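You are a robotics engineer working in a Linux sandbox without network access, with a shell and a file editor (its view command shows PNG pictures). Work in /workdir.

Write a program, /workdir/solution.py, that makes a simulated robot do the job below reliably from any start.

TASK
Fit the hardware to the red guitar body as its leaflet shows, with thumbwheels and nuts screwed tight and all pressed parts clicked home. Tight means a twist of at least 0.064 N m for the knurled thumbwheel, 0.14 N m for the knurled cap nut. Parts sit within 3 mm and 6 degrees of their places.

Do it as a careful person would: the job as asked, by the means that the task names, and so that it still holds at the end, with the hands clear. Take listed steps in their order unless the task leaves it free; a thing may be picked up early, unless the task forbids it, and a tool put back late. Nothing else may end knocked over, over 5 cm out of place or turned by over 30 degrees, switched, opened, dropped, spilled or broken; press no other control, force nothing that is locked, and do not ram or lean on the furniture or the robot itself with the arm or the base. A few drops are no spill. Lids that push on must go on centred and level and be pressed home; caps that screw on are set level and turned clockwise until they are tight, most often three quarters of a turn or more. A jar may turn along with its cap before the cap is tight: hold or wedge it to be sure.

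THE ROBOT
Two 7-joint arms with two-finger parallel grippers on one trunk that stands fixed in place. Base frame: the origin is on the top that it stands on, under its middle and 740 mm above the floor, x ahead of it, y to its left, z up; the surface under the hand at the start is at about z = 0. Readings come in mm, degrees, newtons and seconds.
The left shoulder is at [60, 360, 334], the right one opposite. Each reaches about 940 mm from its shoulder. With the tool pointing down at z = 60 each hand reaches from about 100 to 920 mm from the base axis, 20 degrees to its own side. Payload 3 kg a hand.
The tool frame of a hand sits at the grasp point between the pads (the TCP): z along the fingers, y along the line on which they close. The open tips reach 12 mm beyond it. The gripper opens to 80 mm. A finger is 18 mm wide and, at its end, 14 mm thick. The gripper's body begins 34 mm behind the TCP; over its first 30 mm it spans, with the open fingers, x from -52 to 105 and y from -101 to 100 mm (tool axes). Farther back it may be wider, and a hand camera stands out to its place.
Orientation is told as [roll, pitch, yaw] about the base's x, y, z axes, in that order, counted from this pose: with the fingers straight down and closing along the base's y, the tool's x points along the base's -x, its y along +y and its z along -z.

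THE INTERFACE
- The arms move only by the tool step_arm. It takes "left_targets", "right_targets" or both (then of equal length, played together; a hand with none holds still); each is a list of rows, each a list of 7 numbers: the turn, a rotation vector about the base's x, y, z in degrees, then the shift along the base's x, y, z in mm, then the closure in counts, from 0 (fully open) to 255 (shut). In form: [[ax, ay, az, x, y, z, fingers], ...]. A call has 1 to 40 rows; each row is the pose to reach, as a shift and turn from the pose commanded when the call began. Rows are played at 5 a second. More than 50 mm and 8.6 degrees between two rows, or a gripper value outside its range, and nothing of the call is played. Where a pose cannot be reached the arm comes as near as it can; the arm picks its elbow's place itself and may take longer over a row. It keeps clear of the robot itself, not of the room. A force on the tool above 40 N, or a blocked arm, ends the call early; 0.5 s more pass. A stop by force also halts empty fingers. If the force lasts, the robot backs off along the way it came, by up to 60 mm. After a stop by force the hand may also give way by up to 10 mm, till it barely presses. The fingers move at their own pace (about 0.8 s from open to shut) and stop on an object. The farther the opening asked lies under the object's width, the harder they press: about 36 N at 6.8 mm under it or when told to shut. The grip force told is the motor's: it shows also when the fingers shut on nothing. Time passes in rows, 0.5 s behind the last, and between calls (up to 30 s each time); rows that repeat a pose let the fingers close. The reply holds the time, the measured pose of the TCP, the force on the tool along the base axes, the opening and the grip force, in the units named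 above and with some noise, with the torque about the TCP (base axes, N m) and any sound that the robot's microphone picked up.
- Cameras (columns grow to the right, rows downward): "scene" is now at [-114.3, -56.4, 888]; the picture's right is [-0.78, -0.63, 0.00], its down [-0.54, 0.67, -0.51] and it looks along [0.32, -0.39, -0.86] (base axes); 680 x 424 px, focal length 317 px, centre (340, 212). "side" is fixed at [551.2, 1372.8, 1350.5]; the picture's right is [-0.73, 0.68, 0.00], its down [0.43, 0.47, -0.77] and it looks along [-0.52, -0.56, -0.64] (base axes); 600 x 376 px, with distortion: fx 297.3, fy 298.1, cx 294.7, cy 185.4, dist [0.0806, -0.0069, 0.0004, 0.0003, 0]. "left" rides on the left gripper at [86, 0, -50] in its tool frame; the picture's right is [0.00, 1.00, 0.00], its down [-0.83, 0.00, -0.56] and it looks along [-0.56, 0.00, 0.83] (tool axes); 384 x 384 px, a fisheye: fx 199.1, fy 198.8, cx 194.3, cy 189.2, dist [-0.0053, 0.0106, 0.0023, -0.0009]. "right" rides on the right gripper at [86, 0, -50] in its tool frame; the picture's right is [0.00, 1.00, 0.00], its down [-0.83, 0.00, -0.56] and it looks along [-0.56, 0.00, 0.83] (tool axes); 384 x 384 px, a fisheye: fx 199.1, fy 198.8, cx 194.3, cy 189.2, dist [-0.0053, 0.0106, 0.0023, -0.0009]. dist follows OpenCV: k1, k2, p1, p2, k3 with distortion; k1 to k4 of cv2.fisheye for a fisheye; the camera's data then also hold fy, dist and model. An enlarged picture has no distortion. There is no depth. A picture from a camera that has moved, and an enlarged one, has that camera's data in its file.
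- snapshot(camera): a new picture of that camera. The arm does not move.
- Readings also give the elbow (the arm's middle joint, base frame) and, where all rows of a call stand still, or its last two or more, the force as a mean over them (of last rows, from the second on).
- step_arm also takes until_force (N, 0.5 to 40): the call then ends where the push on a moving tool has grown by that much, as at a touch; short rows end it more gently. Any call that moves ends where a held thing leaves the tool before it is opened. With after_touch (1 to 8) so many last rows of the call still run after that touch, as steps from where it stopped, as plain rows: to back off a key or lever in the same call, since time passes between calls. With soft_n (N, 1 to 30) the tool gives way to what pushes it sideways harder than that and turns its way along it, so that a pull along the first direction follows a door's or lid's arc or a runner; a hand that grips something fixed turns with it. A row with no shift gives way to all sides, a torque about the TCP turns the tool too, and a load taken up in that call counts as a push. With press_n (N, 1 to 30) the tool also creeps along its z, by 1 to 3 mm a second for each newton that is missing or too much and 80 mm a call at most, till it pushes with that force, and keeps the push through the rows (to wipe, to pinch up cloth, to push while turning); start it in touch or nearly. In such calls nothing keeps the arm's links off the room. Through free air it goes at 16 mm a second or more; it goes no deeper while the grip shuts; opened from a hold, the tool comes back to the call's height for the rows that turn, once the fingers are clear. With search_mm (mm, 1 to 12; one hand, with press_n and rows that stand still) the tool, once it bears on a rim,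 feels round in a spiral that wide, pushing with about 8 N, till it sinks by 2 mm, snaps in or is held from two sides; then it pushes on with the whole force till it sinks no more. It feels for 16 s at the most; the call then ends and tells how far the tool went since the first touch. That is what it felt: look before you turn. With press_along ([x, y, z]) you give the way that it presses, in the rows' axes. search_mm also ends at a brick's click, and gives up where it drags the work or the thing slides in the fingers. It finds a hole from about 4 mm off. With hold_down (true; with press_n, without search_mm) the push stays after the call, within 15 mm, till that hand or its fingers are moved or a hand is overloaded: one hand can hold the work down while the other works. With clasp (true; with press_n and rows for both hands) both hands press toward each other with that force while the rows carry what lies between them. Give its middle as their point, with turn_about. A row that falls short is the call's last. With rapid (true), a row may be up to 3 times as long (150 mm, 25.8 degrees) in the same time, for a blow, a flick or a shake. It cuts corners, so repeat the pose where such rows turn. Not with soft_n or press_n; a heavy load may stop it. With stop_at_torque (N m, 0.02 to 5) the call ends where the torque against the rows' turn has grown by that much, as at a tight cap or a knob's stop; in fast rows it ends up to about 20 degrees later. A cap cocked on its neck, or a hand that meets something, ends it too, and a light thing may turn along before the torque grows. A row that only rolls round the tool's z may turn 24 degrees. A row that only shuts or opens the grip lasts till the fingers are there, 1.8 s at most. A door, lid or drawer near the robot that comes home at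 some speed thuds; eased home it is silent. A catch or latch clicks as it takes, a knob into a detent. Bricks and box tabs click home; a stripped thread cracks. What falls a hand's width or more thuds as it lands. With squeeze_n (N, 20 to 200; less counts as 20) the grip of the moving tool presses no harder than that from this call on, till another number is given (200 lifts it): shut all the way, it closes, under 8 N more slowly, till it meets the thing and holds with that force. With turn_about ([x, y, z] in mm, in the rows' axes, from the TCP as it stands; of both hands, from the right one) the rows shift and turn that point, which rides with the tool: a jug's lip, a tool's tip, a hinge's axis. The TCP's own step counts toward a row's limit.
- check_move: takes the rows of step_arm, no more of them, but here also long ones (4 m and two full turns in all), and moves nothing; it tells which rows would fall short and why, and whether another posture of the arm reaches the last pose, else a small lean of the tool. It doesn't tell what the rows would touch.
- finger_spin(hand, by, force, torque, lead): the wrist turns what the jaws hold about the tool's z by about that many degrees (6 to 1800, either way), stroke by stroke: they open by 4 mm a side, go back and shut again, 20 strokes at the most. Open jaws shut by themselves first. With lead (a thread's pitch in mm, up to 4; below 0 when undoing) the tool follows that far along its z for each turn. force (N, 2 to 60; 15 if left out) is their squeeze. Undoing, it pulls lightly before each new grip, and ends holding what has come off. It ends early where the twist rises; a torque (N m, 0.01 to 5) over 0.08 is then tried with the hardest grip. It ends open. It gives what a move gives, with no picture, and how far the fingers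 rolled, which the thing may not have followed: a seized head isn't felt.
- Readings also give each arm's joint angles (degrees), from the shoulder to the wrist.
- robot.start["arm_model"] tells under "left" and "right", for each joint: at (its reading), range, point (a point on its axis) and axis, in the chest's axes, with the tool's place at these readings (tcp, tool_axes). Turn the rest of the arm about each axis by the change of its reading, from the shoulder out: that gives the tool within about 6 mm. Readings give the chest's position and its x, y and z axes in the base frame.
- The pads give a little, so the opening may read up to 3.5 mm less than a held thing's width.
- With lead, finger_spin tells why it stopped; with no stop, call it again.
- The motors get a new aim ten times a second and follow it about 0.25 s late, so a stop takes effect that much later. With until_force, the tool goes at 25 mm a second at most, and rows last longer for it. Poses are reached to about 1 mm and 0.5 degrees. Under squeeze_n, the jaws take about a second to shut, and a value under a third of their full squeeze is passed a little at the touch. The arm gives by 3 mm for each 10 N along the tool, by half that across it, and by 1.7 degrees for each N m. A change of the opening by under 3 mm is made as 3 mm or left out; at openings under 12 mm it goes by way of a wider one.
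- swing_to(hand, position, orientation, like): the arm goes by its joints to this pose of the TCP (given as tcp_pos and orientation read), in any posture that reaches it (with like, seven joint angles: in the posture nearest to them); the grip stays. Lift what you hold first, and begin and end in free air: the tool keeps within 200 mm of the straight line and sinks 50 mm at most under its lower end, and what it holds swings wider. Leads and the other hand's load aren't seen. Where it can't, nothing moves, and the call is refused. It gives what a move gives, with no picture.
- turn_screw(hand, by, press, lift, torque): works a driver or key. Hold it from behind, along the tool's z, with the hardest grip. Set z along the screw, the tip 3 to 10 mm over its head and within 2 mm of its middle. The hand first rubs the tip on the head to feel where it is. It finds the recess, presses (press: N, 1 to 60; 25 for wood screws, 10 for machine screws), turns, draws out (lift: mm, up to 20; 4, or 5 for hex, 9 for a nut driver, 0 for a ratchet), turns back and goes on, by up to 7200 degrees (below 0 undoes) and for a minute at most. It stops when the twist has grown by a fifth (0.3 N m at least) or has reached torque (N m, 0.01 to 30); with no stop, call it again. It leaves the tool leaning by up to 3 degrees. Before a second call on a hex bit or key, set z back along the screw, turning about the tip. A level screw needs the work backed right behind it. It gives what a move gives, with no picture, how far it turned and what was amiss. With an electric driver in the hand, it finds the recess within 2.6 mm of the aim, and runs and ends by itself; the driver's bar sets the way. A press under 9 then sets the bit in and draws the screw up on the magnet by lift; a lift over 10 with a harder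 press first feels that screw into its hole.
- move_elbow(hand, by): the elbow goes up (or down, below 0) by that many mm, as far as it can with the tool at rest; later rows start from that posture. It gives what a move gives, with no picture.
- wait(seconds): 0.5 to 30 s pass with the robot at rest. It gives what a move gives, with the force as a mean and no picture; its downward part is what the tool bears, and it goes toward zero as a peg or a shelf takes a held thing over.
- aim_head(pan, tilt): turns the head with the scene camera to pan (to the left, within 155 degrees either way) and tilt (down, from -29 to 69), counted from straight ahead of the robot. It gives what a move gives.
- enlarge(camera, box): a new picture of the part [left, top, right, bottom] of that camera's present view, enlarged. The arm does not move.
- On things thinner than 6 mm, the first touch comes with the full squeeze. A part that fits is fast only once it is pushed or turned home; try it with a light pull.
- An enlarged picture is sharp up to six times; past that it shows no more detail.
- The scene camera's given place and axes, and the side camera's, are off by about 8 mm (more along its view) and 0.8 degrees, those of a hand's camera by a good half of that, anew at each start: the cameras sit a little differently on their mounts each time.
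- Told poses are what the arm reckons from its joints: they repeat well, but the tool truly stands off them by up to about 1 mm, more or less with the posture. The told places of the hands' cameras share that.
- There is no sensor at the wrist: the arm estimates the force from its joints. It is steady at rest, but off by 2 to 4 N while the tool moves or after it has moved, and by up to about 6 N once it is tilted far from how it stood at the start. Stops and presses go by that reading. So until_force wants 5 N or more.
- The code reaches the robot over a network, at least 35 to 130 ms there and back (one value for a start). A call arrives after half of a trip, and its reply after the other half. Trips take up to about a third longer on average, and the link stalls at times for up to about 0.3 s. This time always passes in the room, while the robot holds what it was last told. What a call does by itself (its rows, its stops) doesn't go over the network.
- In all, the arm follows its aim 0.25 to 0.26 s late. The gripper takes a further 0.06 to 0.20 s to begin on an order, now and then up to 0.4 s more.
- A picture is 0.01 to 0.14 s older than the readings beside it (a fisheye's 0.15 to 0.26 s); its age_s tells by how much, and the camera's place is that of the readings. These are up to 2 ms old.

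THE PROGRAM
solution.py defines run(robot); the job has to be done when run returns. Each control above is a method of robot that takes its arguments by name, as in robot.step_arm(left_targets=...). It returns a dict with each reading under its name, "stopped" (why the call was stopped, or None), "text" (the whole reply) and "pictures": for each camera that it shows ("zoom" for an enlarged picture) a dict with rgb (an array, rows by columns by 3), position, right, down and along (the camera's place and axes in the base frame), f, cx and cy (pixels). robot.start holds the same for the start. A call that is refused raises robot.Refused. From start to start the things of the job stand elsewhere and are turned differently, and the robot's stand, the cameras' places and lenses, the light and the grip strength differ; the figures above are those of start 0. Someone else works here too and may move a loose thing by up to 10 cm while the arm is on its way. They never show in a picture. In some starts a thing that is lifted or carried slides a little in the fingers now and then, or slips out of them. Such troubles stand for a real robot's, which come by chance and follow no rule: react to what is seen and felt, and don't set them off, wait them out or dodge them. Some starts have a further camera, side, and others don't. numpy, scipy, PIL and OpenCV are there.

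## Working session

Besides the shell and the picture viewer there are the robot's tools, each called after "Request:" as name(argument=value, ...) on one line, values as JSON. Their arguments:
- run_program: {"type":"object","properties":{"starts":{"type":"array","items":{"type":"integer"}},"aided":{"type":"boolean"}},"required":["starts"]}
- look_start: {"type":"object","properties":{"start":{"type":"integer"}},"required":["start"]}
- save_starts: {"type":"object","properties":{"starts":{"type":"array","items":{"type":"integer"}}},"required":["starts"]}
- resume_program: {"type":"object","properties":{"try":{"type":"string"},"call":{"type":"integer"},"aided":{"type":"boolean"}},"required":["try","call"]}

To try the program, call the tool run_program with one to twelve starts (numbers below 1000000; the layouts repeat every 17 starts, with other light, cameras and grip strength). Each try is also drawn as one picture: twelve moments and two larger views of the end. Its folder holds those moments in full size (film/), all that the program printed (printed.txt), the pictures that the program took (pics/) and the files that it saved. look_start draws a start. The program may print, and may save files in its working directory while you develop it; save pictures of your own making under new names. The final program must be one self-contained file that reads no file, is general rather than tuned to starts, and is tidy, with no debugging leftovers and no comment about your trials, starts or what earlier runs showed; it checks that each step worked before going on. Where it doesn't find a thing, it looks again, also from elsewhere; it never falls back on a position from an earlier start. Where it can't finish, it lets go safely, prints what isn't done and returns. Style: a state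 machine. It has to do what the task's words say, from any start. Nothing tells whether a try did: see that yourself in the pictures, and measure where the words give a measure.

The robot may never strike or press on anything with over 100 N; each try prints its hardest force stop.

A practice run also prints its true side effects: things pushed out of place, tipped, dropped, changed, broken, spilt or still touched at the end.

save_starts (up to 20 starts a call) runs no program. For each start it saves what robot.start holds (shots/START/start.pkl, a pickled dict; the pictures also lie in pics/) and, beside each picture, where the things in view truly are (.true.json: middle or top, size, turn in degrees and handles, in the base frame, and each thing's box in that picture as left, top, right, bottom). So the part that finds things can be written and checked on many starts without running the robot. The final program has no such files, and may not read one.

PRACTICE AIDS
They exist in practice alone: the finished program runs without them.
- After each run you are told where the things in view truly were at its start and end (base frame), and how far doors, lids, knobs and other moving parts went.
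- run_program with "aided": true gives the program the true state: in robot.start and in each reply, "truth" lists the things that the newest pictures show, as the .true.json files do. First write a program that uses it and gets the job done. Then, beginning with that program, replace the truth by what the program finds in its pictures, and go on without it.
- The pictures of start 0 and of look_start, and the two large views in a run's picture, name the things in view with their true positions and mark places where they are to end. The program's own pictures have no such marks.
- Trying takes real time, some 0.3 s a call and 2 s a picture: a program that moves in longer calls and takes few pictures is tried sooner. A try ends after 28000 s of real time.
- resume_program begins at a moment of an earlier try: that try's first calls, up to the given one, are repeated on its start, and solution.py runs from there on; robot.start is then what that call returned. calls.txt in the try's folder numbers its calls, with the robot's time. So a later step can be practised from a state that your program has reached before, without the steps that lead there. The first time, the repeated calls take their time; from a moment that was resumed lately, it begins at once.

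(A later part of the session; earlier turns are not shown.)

View /workdir/pics/m.png

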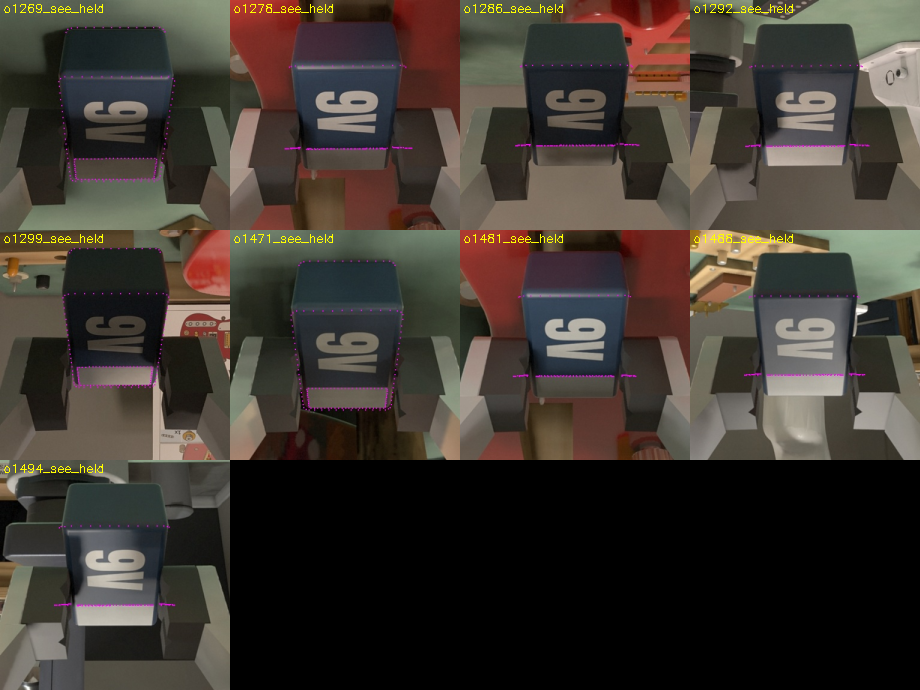

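```bash
cd /workdir && ls && wc -l src/*.py
```

```text
dev
pics
runs
shots
solution.py
src
src_v1
src_v2
src_v3
src_v4
start0
    74 src/00_head.py
    98 src/10_kin.py
   150 src/20_shape.py
   193 src/25_parts.py
   114 src/30_room.py
   221 src/40_view.py
   136 src/45_search.py
   309 src/50_arm.py
   333 src/60_grasp.py
   595 src/70_job.py
  2223 total
```

```bash
cd /workdir && cat src/00_head.py src/20_shape.py src/25_parts.py
```

```text
"""Fits the hardware to the red guitar body in the order of its leaflet.

Lengths are in mm and angles in degrees. Poses are 4 x 4 matrices in the robot's base frame.
"""
import copy
import itertools
from collections import Counter
from dataclasses import dataclass, field, replace
from enum import Enum
from functools import cache, cached_property

import cv2
import numpy as np
from scipy.optimize import least_squares
from scipy.spatial.transform import Rotation

UP = np.array([0.0, 0.0, 1.0])
FINGERS_DOWN = np.diag([-1.0, 1.0, -1.0, 1.0])


class Setback(Exception):
    """A step did not work; the state machine decides how to go on."""


def pose(x=0.0, y=0.0, z=0.0, yaw=0.0, pitch=0.0, roll=0.0):
    angles = np.radians((yaw, pitch, roll))
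    (a, c, e), (b, d, f) = np.cos(angles).tolist(), np.sin(angles).tolist()
    return np.array([[a * c, a * d * f - b * e, a * d * e + b * f, x], [b * c, b * d * f + a * e, b * d * e - a * f, y],
                     [-d, c * f, c * e, z], [0, 0, 0, 1]])


def twist(v):
    """The pose given by a shift and a rotation vector."""
    T = np.eye(4)
    T[:3, :3] = cv2.Rodrigues(np.radians(np.asarray(v[3:], float)))[0]
    T[:3, 3] = v[:3]
    return T


def inverse(T):
    return np.linalg.inv(T)


def carry(T, points):
    """Points of a frame, seen from outside it; T may be a stack of poses."""
    return points @ np.swapaxes(T[..., :3, :3], -1, -2) + (T[..., None, :3, 3] if T.ndim > 2 else T[:3, 3])


def raised(T, height):
    return pose(z=height) @ T


def heading(T):
    return np.degrees(np.arctan2(T[1, 0], T[0, 0]))


def lean(T):
    return np.degrees(np.arccos(np.clip(T[2, 2], -1, 1)))


def turn_between(A, B):
    return Rotation.from_matrix(B[:3, :3] @ A[:3, :3].T).as_rotvec(degrees=True)


def apart(A, B):
    return np.linalg.norm(A[:2, 3] - B[:2, 3])


def unit(v):
    return v / np.maximum(np.linalg.norm(v, axis=-1, keepdims=True), 1e-9)


def dot(a, b):
    return (a * b).sum(-1)


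# ---------------------------------------------------------------------------------- shapes

@dataclass
class Block:
    """An upright prism over a rectangle with rounded corners. With foot == top it is a flat outline."""
    x: float
    y: float
    length: float
    width: float
    corner: float
    foot: float
    top: float

    def outline(self, spacing=2.0):
        """Points round the block and their outward normals."""
        a, b, r = self.length / 2 - self.corner, self.width / 2 - self.corner, self.corner
        points, normals = [], []
        for quarter in range(4):
            turn = pose(yaw=90 * quarter)[:2, :2]
            count = max(0, int(2 * b / spacing))
            side = np.c_[np.full(count, a + r), (2 * (np.arange(count) + 0.5) / max(count, 1) - 1) * b]
            steps = max(3, int(np.pi * r / 2 / spacing)) if r else 0
            angle = (np.arange(steps) + 0.5) * np.pi / 2 / max(steps, 1)
            arc = np.c_[np.cos(angle), np.sin(angle)]
            points.append(np.r_[side, arc * r + (a, b)] @ turn.T)
            normals.append(np.r_[np.tile((1, 0), (count, 1)), arc] @ turn.T)
            a, b = b, a
        return np.vstack(points) + (self.x, self.y), np.vstack(normals)

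    def distance(self, points):
        """Distance from the outline, seen from above; below zero inside it."""
        dx = np.abs(points[..., 0] - self.x) - (self.length / 2 - self.corner)
        dy = np.abs(points[..., 1] - self.y) - (self.width / 2 - self.corner)
        return np.hypot(np.maximum(dx, 0), np.maximum(dy, 0)) + np.minimum(np.maximum(dx, dy), 0) - self.corner

    def tangent_points(self, eye):
        """Where the block's upright sides turn away from an eye."""
        rim, _ = self.outline(0.4)
        middle = np.array([self.x, self.y]) - eye[:2]
        if self.distance(eye) < 20:
            return []
        sideways = unit(rim - eye[:2]) @ (middle[::-1] * (-1, 1))
        return rim[[sideways.argmin(), sideways.argmax()]]

    def holds(self, points):
        return (self.distance(points) < -0.2) & (points[..., 2] > self.foot) & (points[..., 2] < self.top - 0.2)


@dataclass
class Plate(Block):
    """A block with a free outline, given counterclockwise."""
    corners: tuple = ()

    def outline(self, spacing=2.0):
        points, normals = [], []
        for a, b in zip(self.corners, np.roll(self.corners, -1, 0)):
            count = max(1, round(np.linalg.norm(b - a) / spacing))
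            points.append(a + (np.arange(count)[:, None] + 0.5) / count * (b - a))
            normals.append(np.tile(unit(b - a)[::-1] * (1, -1), (count, 1)))
        return np.vstack(points), np.vstack(normals)


def disc(x, y, diameter, foot, top=None):
    return Block(x, y, diameter, diameter, diameter / 2, foot, foot if top is None else top)


def patch(x, y, length, width, z):
    return Block(x, y, length, width, 0, z, z)


def at_height(points, z):
    return np.c_[points, np.full(len(points), float(z))]


def box_skin(low, high, spacing):
    """Points on the faces of a box."""
    axes = [np.linspace(a, b, int(np.ceil((b - a) / spacing)) + 1) for a, b in zip(low, high)]
    points = np.stack(np.meshgrid(*axes), -1).reshape(-1, 3)
    return points[((points == low) | (points == high)).any(1)]


def hand_boxes(gap):
    """The gripper's body, its camera and, last, its fingers, as boxes in the tool frame."""
    boxes = [((-14, -93, -40), (14, 93, -34)), ((-20, -102, -160), (20, 102, -40)), ((-32, -45, -115), (32, 45, -75)),
             ((-52, -18, -90), (-20, 18, -45)), ((20, -14, -100), (105, 14, -58)), ((72, -14, -85), (95, 14, -48.7))]
    for half_width, inner, outer, back, front in ((9, 0, 14.5, -6, 12), (9, 8, 20, -14, -6), (10, 10, 27, -34, -14)):
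        boxes.append(((-half_width, gap / 2 + inner, back), (half_width, gap / 2 + outer, front)))
        boxes.append(((-half_width, -gap / 2 - outer, back), (half_width, -gap / 2 - inner, front)))
    return np.array(boxes, float)


@cache
def hand_skin():
    """Points on one shut finger, and on those faces of the hand and the wrist that may meet something."""
    boxes = hand_boxes(0)
    body = [box_skin(np.maximum(low, (-200, -200, high[2] - 25)), high, 13) for low, high in boxes[:-6]]
    wrist = [at_height(disc(0, 0, 100, 0).outline(15)[0], z) for z in (-110, -160, -210)]
    return np.vstack([box_skin(low, high, 6.1) for low, high in boxes[-6::2]]), np.vstack(body + wrist)


@dataclass
class Shape:
    """A rigid thing: solid blocks, and marks (holes, dots) on them. Its origin lies under its middle."""
    blocks: list
    marks: list = field(default_factory=list)

    def __post_init__(self):
        self.outlines = [(block, *block.outline(max(1.0, min(block.length, block.width, 30) / 12)))
                         for block in self.blocks + self.marks]

    def hides(self, points, eye):
        rays = points[:, None] + np.geomspace(0.6, 90, 30)[:, None] * unit(eye - points)[:, None]
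        return np.any([block.holds(rays).any(1) for block in self.blocks] or [np.zeros(len(points))], 0)

    def edges(self, eye):
        """Points and tangents of the edges that an eye sees, all in the shape's own frame."""
        points, tangents = [], []
        for block, rim, normals in self.outlines:
            along = at_height(normals[:, ::-1] * (-1, 1), 0)
            points.append(at_height(rim, block.top))
            tangents.append(along)
            if block.top > block.foot:
                facing = dot(eye[:2] - rim, normals) > 0
                points.append(at_height(rim[facing], block.foot))
                tangents.append(along[facing])
                if block.corner > 3 and block.top - block.foot > 3:
                    for spot in block.tangent_points(eye):
                        points.append(np.array([(*spot, z) for z in np.arange(block.foot + 1, block.top - 0.9, 1.2)]))
                        tangents.append(np.tile(UP, (len(points[-1]), 1)))
        points, tangents = np.vstack(points), np.vstack(tangents)
        hidden = self.hides(points, eye)
        return points[~hidden], tangents[~hidden]


@dataclass
class Assembly:
    """Shapes that stand on a common floor, and screens that may hide them, each with its pose."""
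    members: list
    screens: list

    def edges(self, eye):
        found = [(T, *shape.edges(carry(inverse(T), eye))) for shape, T in self.members]
        points = np.vstack([carry(T, points) for T, points, _ in found])
        tangents = np.vstack([tangents @ T[:3, :3].T for T, _, tangents in found])
        shown = points[:, 2] > -0.1
        for shape, T in self.members + self.screens:
            shown[shown] = ~shape.hides(carry(inverse(T), points[shown]), carry(inverse(T), eye))
        return points[shown], tangents[shown]


# ---------------------------------------------------------------------------------- the kit

# The guitar's frame lies on its top, in the middle of the bridge pickup's cavity, with y toward the neck.
GUITAR_TOP = 50.0
GUITAR_OUTLINE = np.array([
    (-122, -150), (-94, -163), (-52, -174), (-8, -179), (48, -176), (106, -156), (120, -145), (141, -120), (151, -88),
    (150, -56), (138, -20), (111, 24), (105, 49), (105, 77), (117, 112), (122, 140), (123, 164), (112, 198), (99, 219), (83, 226),
    (67, 221), (59, 202), (56, 176), (44, 164), (36, 178), (28, 184), (-28, 184), (-36, 176), (-43, 152), (-52, 147),
    (-60, 150), (-76, 171), (-88, 180), (-100, 178), (-114, 162), (-121, 130), (-111, 62), (-112, 36), (-120, 10),
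    (-144, -34), (-152, -74), (-145, -115)], float)
GUITAR_CAVITIES = [patch(0, 0, 71.4, 39.4, 0), patch(0, 88, 71.4, 39.4, 0), patch(-78, 78, 27.9, 49.9, 0),
                   patch(-92, -66, 26.9, 141.6, 0), disc(88, 147, 17.4, 0), disc(-42, -142.8, 14.3, 0)]
GUITAR_FIXTURES = Shape(
    [block for x in (-1, 1) for block in (disc(37 * x, -44, 11, 0, 3.2), disc(37 * x, -44, 4, 3.2, 21),
                                          disc(41 * x, -90, 6, 0, 23.3), disc(41 * x, 0, 3, 0, 5.6),
                                          disc(41 * x, 88, 3, 0, 5.6), disc(-92, -66 + 78.5 * x, 3, 0, 3.5))]
    + [block for x, y in ((-65.7, 120), (-64.9, 39)) for block in (disc(x, y, 13, 0, 5), disc(x, y, 3.5, 5, 10))]
    + [disc(x, y, 20.5, -50, -21.5) for x, y in ((-122, 54), (117, 63), (0, -195), (0, 198))])
GUARD_OUTLINE = (
    (51.3, 17.9), (48.9, 22.1), (45.3, 25.1), (41.2, 26.9), (34.9, 27.8), (26.5, 27.1), (3.5, 23.5), (-22.1, 21.9),
    (-29.3, 20.8), (-35.7, 18.7), (-40.9, 15.2), (-44.5, 10.9), (-47.3, 6.2), (-49.8, 0.6), (-51.9, -6.2),
    (-53.4, -12.8), (-53.3, -17.5), (-51.6, -21.1), (-47.9, -23.6), (-40.4, -25.3), (-30, -25.9), (3.7, -25.3),
    (33.2, -27.7), (42, -27.2), (47.8, -25.2), (52.2, -20.1), (54.3, -12.8), (54.7, -5.1), (54.4, 3.2), (53, 12.7))
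POTS = (-57, -19, 19, 57)
SADDLES = np.arange(-2.5, 3)


@dataclass
class Grip:
    """Two faces of a part that the pads can take, `width` apart; on a round part their `length` is 0.

    To fit the part, the fingertips go to the height `tips`, up to `near` mm from the faces' middle.
    A grip without that height serves only to move the part.
    """
    width: float
    length: float
    foot: float
    top: float
    tips: float = None
    near: float = 0.0
    frame: np.ndarray = field(default_factory=pose)

    @cached_property
    def face(self):
        """Points midway between the two faces."""
        return np.array([(x, 0, z) for x in np.linspace(-0.5, 0.5, 1 + int(self.length / 3)) * self.length
                         for z in np.linspace(self.foot, self.top, 5)])


# Colours as they differ from the mat's, on the scale of View.tones: lightness, red over green, green over blue.
STEEL, BLACK, GOLD, CREAM = (0.5, 0.21, -0.05), (-0.4, 0.16, -0.08), (0.1, 0.38, 0.56), (0.5, 0.23, 0.02)
WHITE, NAVY, ORANGE, GLARE = (0.7, 0.2, -0.12), (-0.2, 0.02, -0.28), (-0.1, 0.63, 0.84), (0.6, 0.15, 0.1)


@dataclass(eq=False)
class Kind:
    """A kind of part. It looks the same after each turn by `symmetry` degrees; 0 stands for a round part.

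    It is laid out at the height `rest`. A fingertip can drag it by its `crown`.
    """
    name: str
    colour: tuple
    shape: Shape
    symmetry: int
    grips: list
    rest: float = 0.0
    crown: Block = None

    def turns(self, step=10):
        return range(0, 360, self.symmetry or step)

    @property
    def height(self):
        return max(block.top for block in self.shape.blocks + self.shape.marks)

    @property
    def body(self):
        return max(self.shape.blocks, key=lambda block: block.length * block.width)

    @cached_property
    def probes(self):
        """Points on the part that have its colour."""
        rim, normals = self.body.outline()
        return at_height(rim - min(2.2, self.body.width / 12) * normals, self.body.top)

    @cached_property
    def rim(self):
        return self.body.outline(1)

    @property
    def radius(self):
        return self.body.length / 2

    def skin(self, spacing, levels=2):
        """Points round the part's body, at several heights."""
        return np.vstack([at_height(self.body.outline(spacing)[0], z) for z in np.linspace(0, self.height, levels)])

    def distance(self, points):
        """Room to the side of the part or, counted threefold, above it."""
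        return np.maximum(self.body.distance(points), 3 * (points[..., 2] - self.height))


def holes(spacing, diameter, z, y=0.0):
    return [disc(side * spacing / 2, y, diameter, z) for side in (-1, 1)]


def pickup(name, colour):
    poles = [disc(x, y, 4.6, 20.6) for x in (-25, 25) for y in (-9, 9)]
    return Kind(name, colour, Shape([Block(0, 0, 70, 38, 2, 0, 19.6)], poles), 180,
                [Grip(38, 66, 0, 19.6, 13.5, 10), Grip(70, 34, 0, 19.6, frame=pose(yaw=90))], crown=patch(0, 0, 68, 36, 19.6))


TAILPIECE = Kind("tailpiece", GOLD, Shape([Block(0, 0, 102, 19.2, 9.6, 0, 13)], holes(82, 6.5, 13)), 180,
                 [Grip(19, 82, 0, 13, 2, 12)], crown=patch(0, 0, 94, 17, 13))
THUMBWHEEL = Kind("thumbwheel", STEEL, Shape([disc(0, 0, 21, 0, 7)], [disc(0, 0, 5.4, 7)]), 0, [Grip(21, 0, 0, 7, 1.5)])
BRIDGE = Kind("bridge", STEEL, Shape(
    [Block(0, 0, 88.4, 15.2, 7.6, 0, 11)] + [Block(10.4 * k, -0.7 * k, 8.5, 4, 0, 14.4, 14.5) for k in SADDLES],
    holes(74, 4.7, 11) + [patch(10.4 * k, 0, 9.2, 11.5, 11) for k in SADDLES]), 180,
    [Grip(15, 73, 0, 11, 2, 9)], crown=patch(0, 0, 82, 13, 11))
CAP_NUT = Kind("cap nut", GOLD, Shape([disc(0, 0, 17.4, 0, 13.4)]), 0, [Grip(17.5, 0, 0, 13, 3)])
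BATTERY = Kind("battery", NAVY, Shape([Block(-1.75, 0, 45, 26, 2, 0, 16.6)], [patch(13.35, 0, 10.8, 22.6, 17)]), 360,
               [Grip(26.5, 42, 0, 17, 11, 6), Grip(48.5, 25, 0, 17, frame=pose(yaw=90))], crown=patch(-2, 0, 43, 24, 17))
BLACK_PICKUP, GOLD_PICKUP = pickup("black pickup", BLACK), pickup("gold pickup", GOLD)
PICKGUARD = Kind("pickguard", WHITE,
                 Shape([Plate(0, 0, 106, 50, 15, 0, 3, np.array(GUARD_OUTLINE))], holes(81, 4.3, 3, -13)), 360,
                 [Grip(48, 6, -3, 3, -2.5, frame=pose(-16, -1.7, yaw=2))], rest=14)
RING = Kind("pickup ring", CREAM,
            Shape([Block(0, 0, 92, 48, 3, 0, 7)], holes(82, 3.7, 7) + [patch(0, 0, 71.5, 39.4, 7)]), 180,
            [Grip(4.3, 20, 0, 7, 3, frame=pose(y=side * 21.85)) for side in (1, -1)], rest=14)
SWITCH = Kind("toggle switch", CREAM,
              Shape([disc(0, 0, 16, 0, 14), disc(0, 0, 32, 14, 16), disc(0, 0, 15, 16, 25), disc(0, 0, 4, 25, 36)]), 0,
              [Grip(15.5, 0, 16, 25, 17), Grip(4, 0, 25, 36)])
JACK = Kind("output jack", GOLD,
            Shape([disc(0, 0, 13, 0, 14), disc(0, 0, 30, 14, 16), disc(0, 0, 15.7, 16, 25.2)], [disc(0, 0, 5.6, 25.2)]), 0,
            [Grip(16, 0, 16, 25.2, 17)])
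PANEL = Kind("control panel", STEEL, Shape(
    [Block(0, 0, 170.6, 34.4, 17.2, 12, 14.2)] + [block for x in POTS for block in (
        disc(x, 0, 23, 0, 12), disc(x, 0, 11.5, 14.2, 16.7), disc(x, 0, 5.3, 16.7, 29.5))], holes(157, 3.4, 14.2)), 180,
    [Grip(43.3, 0, 16.7, 29.5, 17.5, frame=pose(yaw=90)), Grip(34, 90, 4, 14.2)])
SWITCH_CAP = Kind("switch cap", ORANGE, Shape([disc(0, 0, 10.7, 0, 12.5)], [disc(0, 0, 5, 18)]), 0,
                  [Grip(10.7, 0, 0, 12.5, 4)], rest=22)
KNOB = Kind("knob", BLACK, Shape([disc(0, 0, 19.6, 0, 14)], [disc(0, 0, 12.2, 18.2)]), 0, [Grip(20, 0, 0, 15, 4)],
            crown=disc(0, 0, 12.2, 18.2))


@dataclass(eq=False)
class Part:
    """A part that has been seen, with its pose in the base frame. It is `sighted` once it was seen from close above."""
    kind: Kind
    pose: np.ndarray
    score: float = 0.0
    sighted: bool = False
    fitted: bool = False
    tries: int = 0


@dataclass(eq=False)
class Seat:
    """A part's place in the guitar's frame, and how the part goes in.

    Counted from the seated height, the part meets its posts or its hole at `entry` and first rests at `catch`.
    It is screwed down to `torque`, or it snaps home under the fingertips at `press`: their x, y, yaw and opening.
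    """
    step: int
    kind: Kind
    pose: np.ndarray
    entry: float
    catch: float = 0.0
    torque: float = 0.0
    press: tuple = None
    done: bool = False


def leaflet():
    """The seats in the order of the leaflet's steps."""
    middle = (0, 0, 0, 0)
    return [Seat(2, TAILPIECE, pose(0, -90), 23.3),
            *(Seat(2, THUMBWHEEL, pose(x, -44, 3.2), 17.8, 3.3, torque=0.09) for x in (37, -37)),
            Seat(3, BRIDGE, pose(0, -44, 10.2), 10.8),
            *(Seat(3, CAP_NUT, pose(x, -90, 13), 10.3, 6.4, torque=0.19) for x in (41, -41)),
            Seat(4, BATTERY, pose(-78, 78, -15.6, yaw=-90), 15.6, 5.3),
            Seat(4, BLACK_PICKUP, pose(0, 0, -11), 11),
            Seat(4, GOLD_PICKUP, pose(0, 88, -11), 11),
            Seat(5, PICKGUARD, pose(-78.3, 79.4, 5, yaw=90.55), 5, 1.8, press=(0, -13, 90, 74)),
            Seat(5, RING, pose(0, 0), 8.6, 5.8, press=(0, 0, 90, 74)),
            Seat(5, RING, pose(0, 88), 8.6, 5.8, press=(0, 0, 90, 74)),
            Seat(6, SWITCH, pose(88, 147, -14), 14, 1.5, press=middle),
            Seat(6, JACK, pose(-42, -142.8, -14), 14, 1.5, press=middle),
            Seat(6, PANEL, pose(-92, -66, -12, yaw=90), 12, 1.2, press=(0, 0, 90, 30)),
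            Seat(7, SWITCH_CAP, pose(88, 147, 11), 12, 2, press=middle),
            *(Seat(7, KNOB, pose(-92, -66 + y, 4.7), 12.8, 1.6, press=middle) for y in POTS)]
```

```bash
cd /workdir && cat src/30_room.py src/40_view.py
```

```text
# ---------------------------------------------------------------------------------- the room

class Room:
    """The workstation round the guitar: its walls, its two leaflets and all that lies on the bench."""

    BENCH_EDGE, WALL_AHEAD, WALL_RIGHT = -435, 369, -454   # in the guitar's frame
    LEAFLETS = ((165.5, -189, 233, 56.5, 345), (79, 499, 1050, 0, 320))   # front, from y, to y, foot, top

    def __init__(self):
        self.guitar = None
        self.parts = []
        self.clutter = []
        self.arm_feet = []
        self.tried = []          # where a part lay, and the tool pose that was tried on it there

    @property
    def loose(self):
        return [part for part in self.parts if not part.fitted]

    @property
    def guitar_outline(self):
        return carry(self.guitar, at_height(GUITAR_OUTLINE, 0))

    def distance(self, points, graze=0.0):
        """Distance from the walls, the leaflets on their stands and the robot's camera mast.

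        The leaflets' card needs less of a margin than the rest, by `graze`.
        """
        d = np.hypot(points[..., 0] + 15, points[..., 1]) - 65
        if self.guitar is None:
            return d
        x, y, z = np.moveaxis(carry(inverse(self.guitar), points) + (0, 0, GUITAR_TOP), -1, 0)
        d = np.minimum(d, np.minimum(self.WALL_AHEAD - x, y - self.WALL_RIGHT))
        for front, first, last, foot, top in self.LEAFLETS:
            before, beside = (front - x) * 0.866 + (z - foot) * 0.5, np.maximum(first - y, y - last)
            sheet = np.maximum(np.maximum(before, np.maximum(foot - z, z - top)), beside + np.clip(-before - 12, 0, 60))
            stand = np.maximum(np.maximum(front - x - 0.5, beside - 9.5), 3 * (z - foot))
            d = np.minimum(d, np.minimum(sheet + graze, stand))
        return d

    def from_feet(self, points):
        """Distance from the space round the arms' feet that the robot keeps its hands out of."""
        x, y = (points[..., axis, None] - np.array(self.arm_feet)[:, axis] for axis in (0, 1))
        return np.maximum(np.hypot(x, y) - 104.5, x - 100.5).min(-1)

    def trespass(self, tool):
        """By how much the hand's body reaches into that space."""
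        return max(0, -self.from_feet(carry(tool, hand_skin()[1])).min())

    def is_free(self, grid, floor, foot_radius=75):
        """Which cells of a plan lie where a part can stand at that height: on the guitar's top, or off it."""
        outline = self.guitar_outline[:, 1::-1] - grid[0, 0, 1::-1]
        cell = grid[1, 0, 0] - grid[0, 0, 0]
        guitar = cv2.fillPoly(np.zeros(grid.shape[:2], np.uint8), [np.round(outline / cell).astype(np.int32)], 1)
        local = carry(inverse(self.guitar), grid)
        free = (guitar == (floor >= GUITAR_TOP)) & (self.distance(grid) > 0) & (local[..., 0] > self.BENCH_EDGE)
        for x, y in self.arm_feet:
            free &= np.hypot(grid[..., 0] - x, grid[..., 1] - y) > foot_radius
        for peg in GUITAR_FIXTURES.blocks[-4:]:
            free &= peg.distance(local) > 3
        return free

    def solids(self, without=None):
        """The corner points of every known solid on the bench."""
        yield self.guitar_outline
        yield from self.clutter
        for shape, T in [(GUITAR_FIXTURES, self.guitar)] + [(p.kind.shape, p.pose) for p in self.parts if p is not without]:
            for block, rim, _ in shape.outlines:
                yield carry(T, at_height(rim, block.top))


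class Relief:
    """The heights round a place on the bench, and how far a hand keeps from them."""

    SIZE = 660

    def __init__(self, room, centre, without=None, cell=0.6):
        self.room, self.cell, self.corner = room, cell, centre[:2] - self.SIZE * cell / 2
        heights = np.zeros((self.SIZE, self.SIZE), np.float32)
        for solid in sorted(room.solids(without), key=lambda solid: solid[:, 2].max()):
            cv2.fillPoly(heights, [np.round((solid[:, 1::-1] - self.corner[::-1]) / self.cell).astype(np.int32)],
                         np.ceil(2 * solid[:, 2].max() - 0.1) / 2)
        self.levels = []
        for level in np.unique(heights[heights > 0]):
            solid = (heights >= level).astype(np.uint8)
            outside, inside = (cv2.distanceTransform(mask, cv2.DIST_L2, 5) for mask in (1 - solid, solid))
            self.levels.append((level, ((outside - inside) * self.cell).ravel()))

    def distance(self, points, floor=True):
        """Room to the side; room above counts threefold, since heights are known better."""
        cells = np.clip(np.round((points[..., :2] - self.corner) / self.cell).astype(int), 0, self.SIZE - 1)
        cells = cells[..., 0] * self.SIZE + cells[..., 1]
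        d = np.minimum(self.room.distance(points, graze=4), 8 * points[..., 2] - 3 if floor else np.inf)
        d = np.minimum(d, self.room.from_feet(points) + 20)
        for level, sideways in self.levels:
            d = np.minimum(d, np.maximum(sideways[cells], 3 * (points[..., 2] - level)))
        return d

    def finger_clearance(self, tools, gaps):
        """How far the fingers keep from everything, for each of a stack of tool poses and their openings."""
        finger = hand_skin()[0] + np.multiply.outer(gaps, (0, 0.5, 0))[..., None, :]
        return np.minimum(*(self.distance(carry(tools, finger * (1, side, 1))).min(1) for side in (1, -1)))

    def clearance(self, tools, gaps, part=None, load=()):
        """The same for the whole hand and its load. Of a part that it is to take, only the fingers may come near."""
        body = carry(tools, hand_skin()[1])
        free = np.minimum(self.distance(body), 4 * self.room.from_feet(body))
        if part:
            free = np.minimum(free, part.kind.distance(carry(inverse(part.pose), body)))
        if len(load):
            free = np.c_[free, self.distance(carry(tools, load)) - 1]
        return np.minimum(free.min(1), self.finger_clearance(tools, gaps))


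# ---------------------------------------------------------------------------------- seeing

CAMERA = np.array([[0, -0.8269, -0.5623, 86.2], [1, 0, 0, 0], [0, -0.5623, 0.8269, -50.85], [0, 0, 0, 1]])


class View:
    """An undistorted picture of a hand camera. `error` holds that camera's mounting error and tilt."""

    def __init__(self, picture, error, gap):
        self.rgb, self.f = picture["rgb"], picture["f"]
        self.centre = np.array([picture["cx"], picture["cy"]])
        self.told = np.eye(4)
        self.told[:3] = np.transpose([picture[key] for key in ("right", "down", "along", "position")])
        self.told[:3, :3] = Rotation.from_matrix(self.told[:3, :3]).as_matrix()
        self.correct(error)
        self.open = np.ones(self.rgb.shape[:2], np.uint8)
        for low, high in hand_boxes(gap)[np.r_[:2, -6:0]]:
            skin = carry(self.tool, box_skin(low - 0.7, high + 0.7, 30))
            ahead = skin[(skin - self.eye) @ self.camera[:3, 2] > 5]
            cv2.fillConvexPoly(self.open, cv2.convexHull(np.round(self.project(ahead)).astype(np.int32)), 0)
        self.open[:3] = self.open[-3:] = self.open[:, :3] = self.open[:, -3:] = 0

    def correct(self, error):
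        level = self.told.copy()
        level[:3, :3] = twist((0, 0, 0, *error[6:]))[:3, :3] @ level[:3, :3]
        self.camera, self.tool = level @ twist(error[:6]), level @ inverse(CAMERA)
        self.eye = self.camera[:3, 3]

    def project(self, points):
        local = (points - self.eye) @ self.camera[:3, :3]
        return self.f * local[..., :2] / np.maximum(local[..., 2:], 1e-3) + self.centre

    def shows(self, points):
        """Whether points lie in the picture, and not behind the camera's own hand."""
        return self.sample(self.open, points)[..., 0] > 0

    def without(self, outline):
        """The view without what lies behind an outline."""
        view = copy.copy(self)
        view.open = cv2.fillPoly(self.open.copy(), [np.round(self.project(outline).clip(-1e4, 1e4)).astype(np.int32)], 0)
        return view

    def scale(self, point):
        """Pixels for each mm at a point."""
        return self.f / np.linalg.norm(point - self.eye)

    @cached_property
    def tones(self):
        """The picture on a scale on which equal contrasts are equal steps, in light and in shadow."""
        return cv2.GaussianBlur(np.log(self.rgb.astype(np.float32) + 12), (0, 0), 1.0)

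    @cached_property
    def grain(self):
        return edge_field(self.tones, 2.5)

    @cached_property
    def tints(self):
        """The picture's colours as they differ from those of the green mat near by."""
        tints = self.tones @ np.float32([[1 / 3, 1, 0], [1 / 3, -1, 1], [1 / 3, 0, -1]])
        mat = np.float32((tints[..., 1:2] < -0.025) & (tints[..., 2:] > 0.05)) * self.open[..., None]
        small = cv2.resize(np.dstack([tints * mat, mat]), None, fx=0.125, fy=0.125, interpolation=cv2.INTER_AREA)
        near = cv2.GaussianBlur(small, (0, 0), 3 * self.f / self.eye[2]) + 0.01 * small.mean((0, 1)) + 1e-9
        return tints - cv2.resize(near[..., :3] / near[..., 3:], self.open.shape[::-1])

    def slide(self, point, z):
        """Moves a point along its line of sight to the height z."""
        return self.eye + (point - self.eye) * (z - self.eye[2]) / (point[2] - self.eye[2])

    def sample(self, image, points):
        return pick(image, self.project(points))

    def find_edges(self, image, points, tangents, reach, rising=False):
        """Searches across model edges for the image's edges: their pixels, normals and strengths."""
        pixels = self.project(points)
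        along = unit(self.project(points + 0.1 * tangents) - pixels)
        across = np.c_[-along[:, 1], along[:, 0]]
        reach = max(2.5, reach * self.scale(points.mean(0)))
        steps = np.arange(-np.ceil(reach) - 1, np.ceil(reach) + 1.1, 0.5)
        lines = pixels[:, None] + steps[:, None] * across[:, None]
        profile = sum(pick(image, lines + side * along[:, None]) for side in (-1.5, 0, 1.5)) / 3
        slope, steps = profile[:, 4:] - profile[:, :-4], steps[2:-2]
        slope = slope[..., 0] if rising else np.linalg.norm(slope, axis=2)
        peaks = (slope[:, 1:-1] >= slope[:, :-2]) & (slope[:, 1:-1] > slope[:, 2:])
        best = 1 + np.argmax(peaks * slope[:, 1:-1] * np.exp(-0.5 * (steps[1:-1] / reach) ** 2), 1)
        before, peak, after = (slope[np.arange(len(best)), best + k] for k in (-1, 0, 1))
        shift = steps[best] + np.clip(0.25 * (before - after) / np.minimum(before - 2 * peak + after, -1e-6), -0.5, 0.5)
        return pixels + shift[:, None] * across, across, peak * peaks.any(1) * self.shows(points)


def pick(image, pixels):
    """The image's values at these pixels, with the channels last."""
    grid = np.clip(pixels, -10, 5000).astype(np.float32).reshape(len(pixels), -1, 2)
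    values = cv2.remap(image, grid[..., 0], grid[..., 1], cv2.INTER_LINEAR, borderMode=cv2.BORDER_REPLICATE)
    return values.reshape(*pixels.shape[:-1], -1)


def edge_field(tones, blur):
    """Two channels that hold each edge's direction as a doubled angle, with a length of about 1 on a clear edge."""
    gx, gy = (cv2.Sobel(tones, cv2.CV_32F, *order, scale=1 / 8) for order in ((1, 0), (0, 1)))
    xx, yy, xy = dot(gx, gx), dot(gy, gy), dot(gx, gy)
    energy = 0.5 * (xx + yy) + cv2.GaussianBlur(xx + yy, (0, 0), blur) * 0.7 + 0.0004
    return np.dstack([xx - yy, 2 * xy]) / energy[..., None]


def ground_grid(centre, half, cell, z):
    """A rectangle of level points round a centre; rows run along x, columns along y."""
    axes = [middle + np.arange(-reach, reach + cell / 2, cell) for middle, reach in zip(centre, np.broadcast_to(half, 2))]
    return np.stack(np.meshgrid(*axes, [z], indexing="ij"), -1)[:, :, 0]


def redness(rgb):
    """A channel in which the lacquer stands out, whatever white glare lies on it."""
    return cv2.GaussianBlur(rgb.astype(np.float32) @ np.float32([1, -2, 1]), (0, 0), 1.0)


def spot_guitar(view):
    """The guitar's rough pose from its red top with the cavities in it, or None."""
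    grid = ground_grid(view.slide(view.eye + view.camera[:3, 2], GUITAR_TOP), 520, 2, GUITAR_TOP)
    red = view.sample(redness(view.rgb) / (view.rgb.mean(2, dtype=np.float32) + 10), grid)[..., 0]
    red = (np.clip(red * 4, -1, 1) * view.shows(grid)).astype(np.float32)
    patch = ground_grid((0, 0), 240, 2, 0)
    best, found = 0.55, None
    for yaw in range(-20, 21, 2):
        body = np.zeros(patch.shape[:2], np.uint8)
        corners = carry(pose(yaw=yaw), at_height(GUITAR_OUTLINE, 0))[:, 1::-1]
        cv2.fillPoly(body, [np.round(corners / 2 + 120).astype(np.int32)], 1)
        local = carry(pose(yaw=-yaw), patch)
        top = body * np.all([cavity.distance(local) > 0 for cavity in GUITAR_CAVITIES], 0)
        template = ((2.0 * top - 1) * cv2.dilate(body, np.ones((15, 15)))).astype(np.float32)
        match = cv2.filter2D(red, -1, template, borderType=cv2.BORDER_CONSTANT) / np.abs(template).sum()
        if match.max() > best:
            best, found = match.max(), pose(*grid[np.unravel_index(match.argmax(), match.shape)], yaw=yaw)
    return found


def fit_guitar(views, cavities, guitar, error, guitar_known=False):
    """Fits a camera's error, and the guitar's pose unless it is known, to the rims of the cavities."""
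    points, normals = (np.vstack(part) for part in zip(*(cavity.outline(3) for cavity in cavities)))
    points, tangents = at_height(points, 0), at_height(normals[:, ::-1] * (-1, 1), 0)
    images = [redness(view.rgb) for view in views]
    spread = np.r_[[8] * 3, [1] * 3, 0.05, 0.05, 0.01, [0.01 if guitar_known else 100] * 3]

    def placed(values):
        for view in views:
            view.correct(values[:9])
        return guitar @ pose(*values[9:11], yaw=values[11])

    def misses(values):
        rim = carry(placed(values), points)
        return np.concatenate([dot(view.project(rim) - pixels, across)[strength > 6]
                               for view, (pixels, across, strength) in zip(views, seen)] + [values / spread])

    values = np.r_[error, 0, 0, 0]
    for reach in (10, 8, 5, 3, 1.5, 0.8, 0.8):
        T = placed(values)
        seen = [view.find_edges(image, carry(T, points), tangents @ T[:3, :3].T, reach, rising=True)
                for view, image in zip(views, images)]
        result = least_squares(misses, values, loss="cauchy", f_scale=max(0.5, reach / 2))
        values = result.x
    shown = sum(view.shows(carry(T, points)).sum() for view in views)
    return placed(values), values[:9], (np.abs(result.fun[:-12]) < 1).sum() / max(shown, 100)


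def edge_match(view, poses, points, tangents):
    """How well a picture's edges follow a shape's edges, for each of a stack of poses."""
    placed = carry(poses, points)
    pixels = view.project(placed)
    along = unit(view.project(carry(poses, points + 0.1 * tangents)) - pixels)
    doubled = np.stack([along[..., 1] ** 2 - along[..., 0] ** 2, -2 * along[..., 0] * along[..., 1]], -1)
    shown = pick(view.open, pixels)[..., 0]
    return (dot(pick(view.grain, pixels), doubled) * shown).sum(1) / np.maximum(shown.sum(1), 0.3 * len(points))


def offsets(**ranges):
    """A stack of small poses: a grid over the named coordinates."""
    return np.array([pose(**dict(zip(ranges, values))) for values in itertools.product(*ranges.values())])


@cache
def surroundings(turning):
    """The poses that a thing may have come to by a small mishap."""
    steps = np.arange(-14, 14.1)
    return offsets(x=steps, y=steps, yaw=np.arange(-10, 10.1, 2) if turning else [0])


def best_pose(views, shape, poses):
    """Of a stack of poses, the one that suits the pictures best."""
    middle, matches = inverse(poses[len(poses) // 2]), 0
    for view in views:
        edges = shape.edges(carry(middle, view.eye))
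        matches += np.concatenate([edge_match(view, poses[k:k + 200], *edges) for k in range(0, len(poses), 200)])
    return poses[np.argmax(matches)]


def fit_shape(views, shape, start, frame, spread, reaches=(1.2, 0.7, 0.4)):
    """Refines a shape's pose on the pictures' edges. `spread` is the expected shift and turn in the axes of `frame`."""
    spread, values = np.maximum(spread, 1e-3), np.zeros(6)

    def placed(values):
        return frame @ twist(values) @ inverse(frame) @ start

    def misses(values):
        T = placed(values)
        off = np.concatenate([dot(view.project(carry(T, points)) - pixels, across) / view.scale(T[:3, 3]) * weight
                              for view, points, pixels, across, weight in seen])
        return np.r_[np.sign(off) * reach / 2 * np.sqrt(np.log1p((2 * off / reach) ** 2)), 0.8 * values / spread]

    for reach in reaches:
        T, seen = placed(values), []
        for view in views:
            points, tangents = shape.edges(carry(inverse(T), view.eye))
            pixels, across, strength = view.find_edges(view.tones, carry(T, points), tangents @ T[:3, :3].T, reach)
            seen.append((view, points, pixels, across, np.sqrt(np.clip(strength / 0.25 - 0.15, 0, 1))))
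        values = least_squares(misses, values, x_scale=spread, max_nfev=12).x
    return placed(values)


def agreement(view, shape, T):
    return edge_match(view, T[None], *shape.edges(carry(inverse(T), view.eye)))[0]
```

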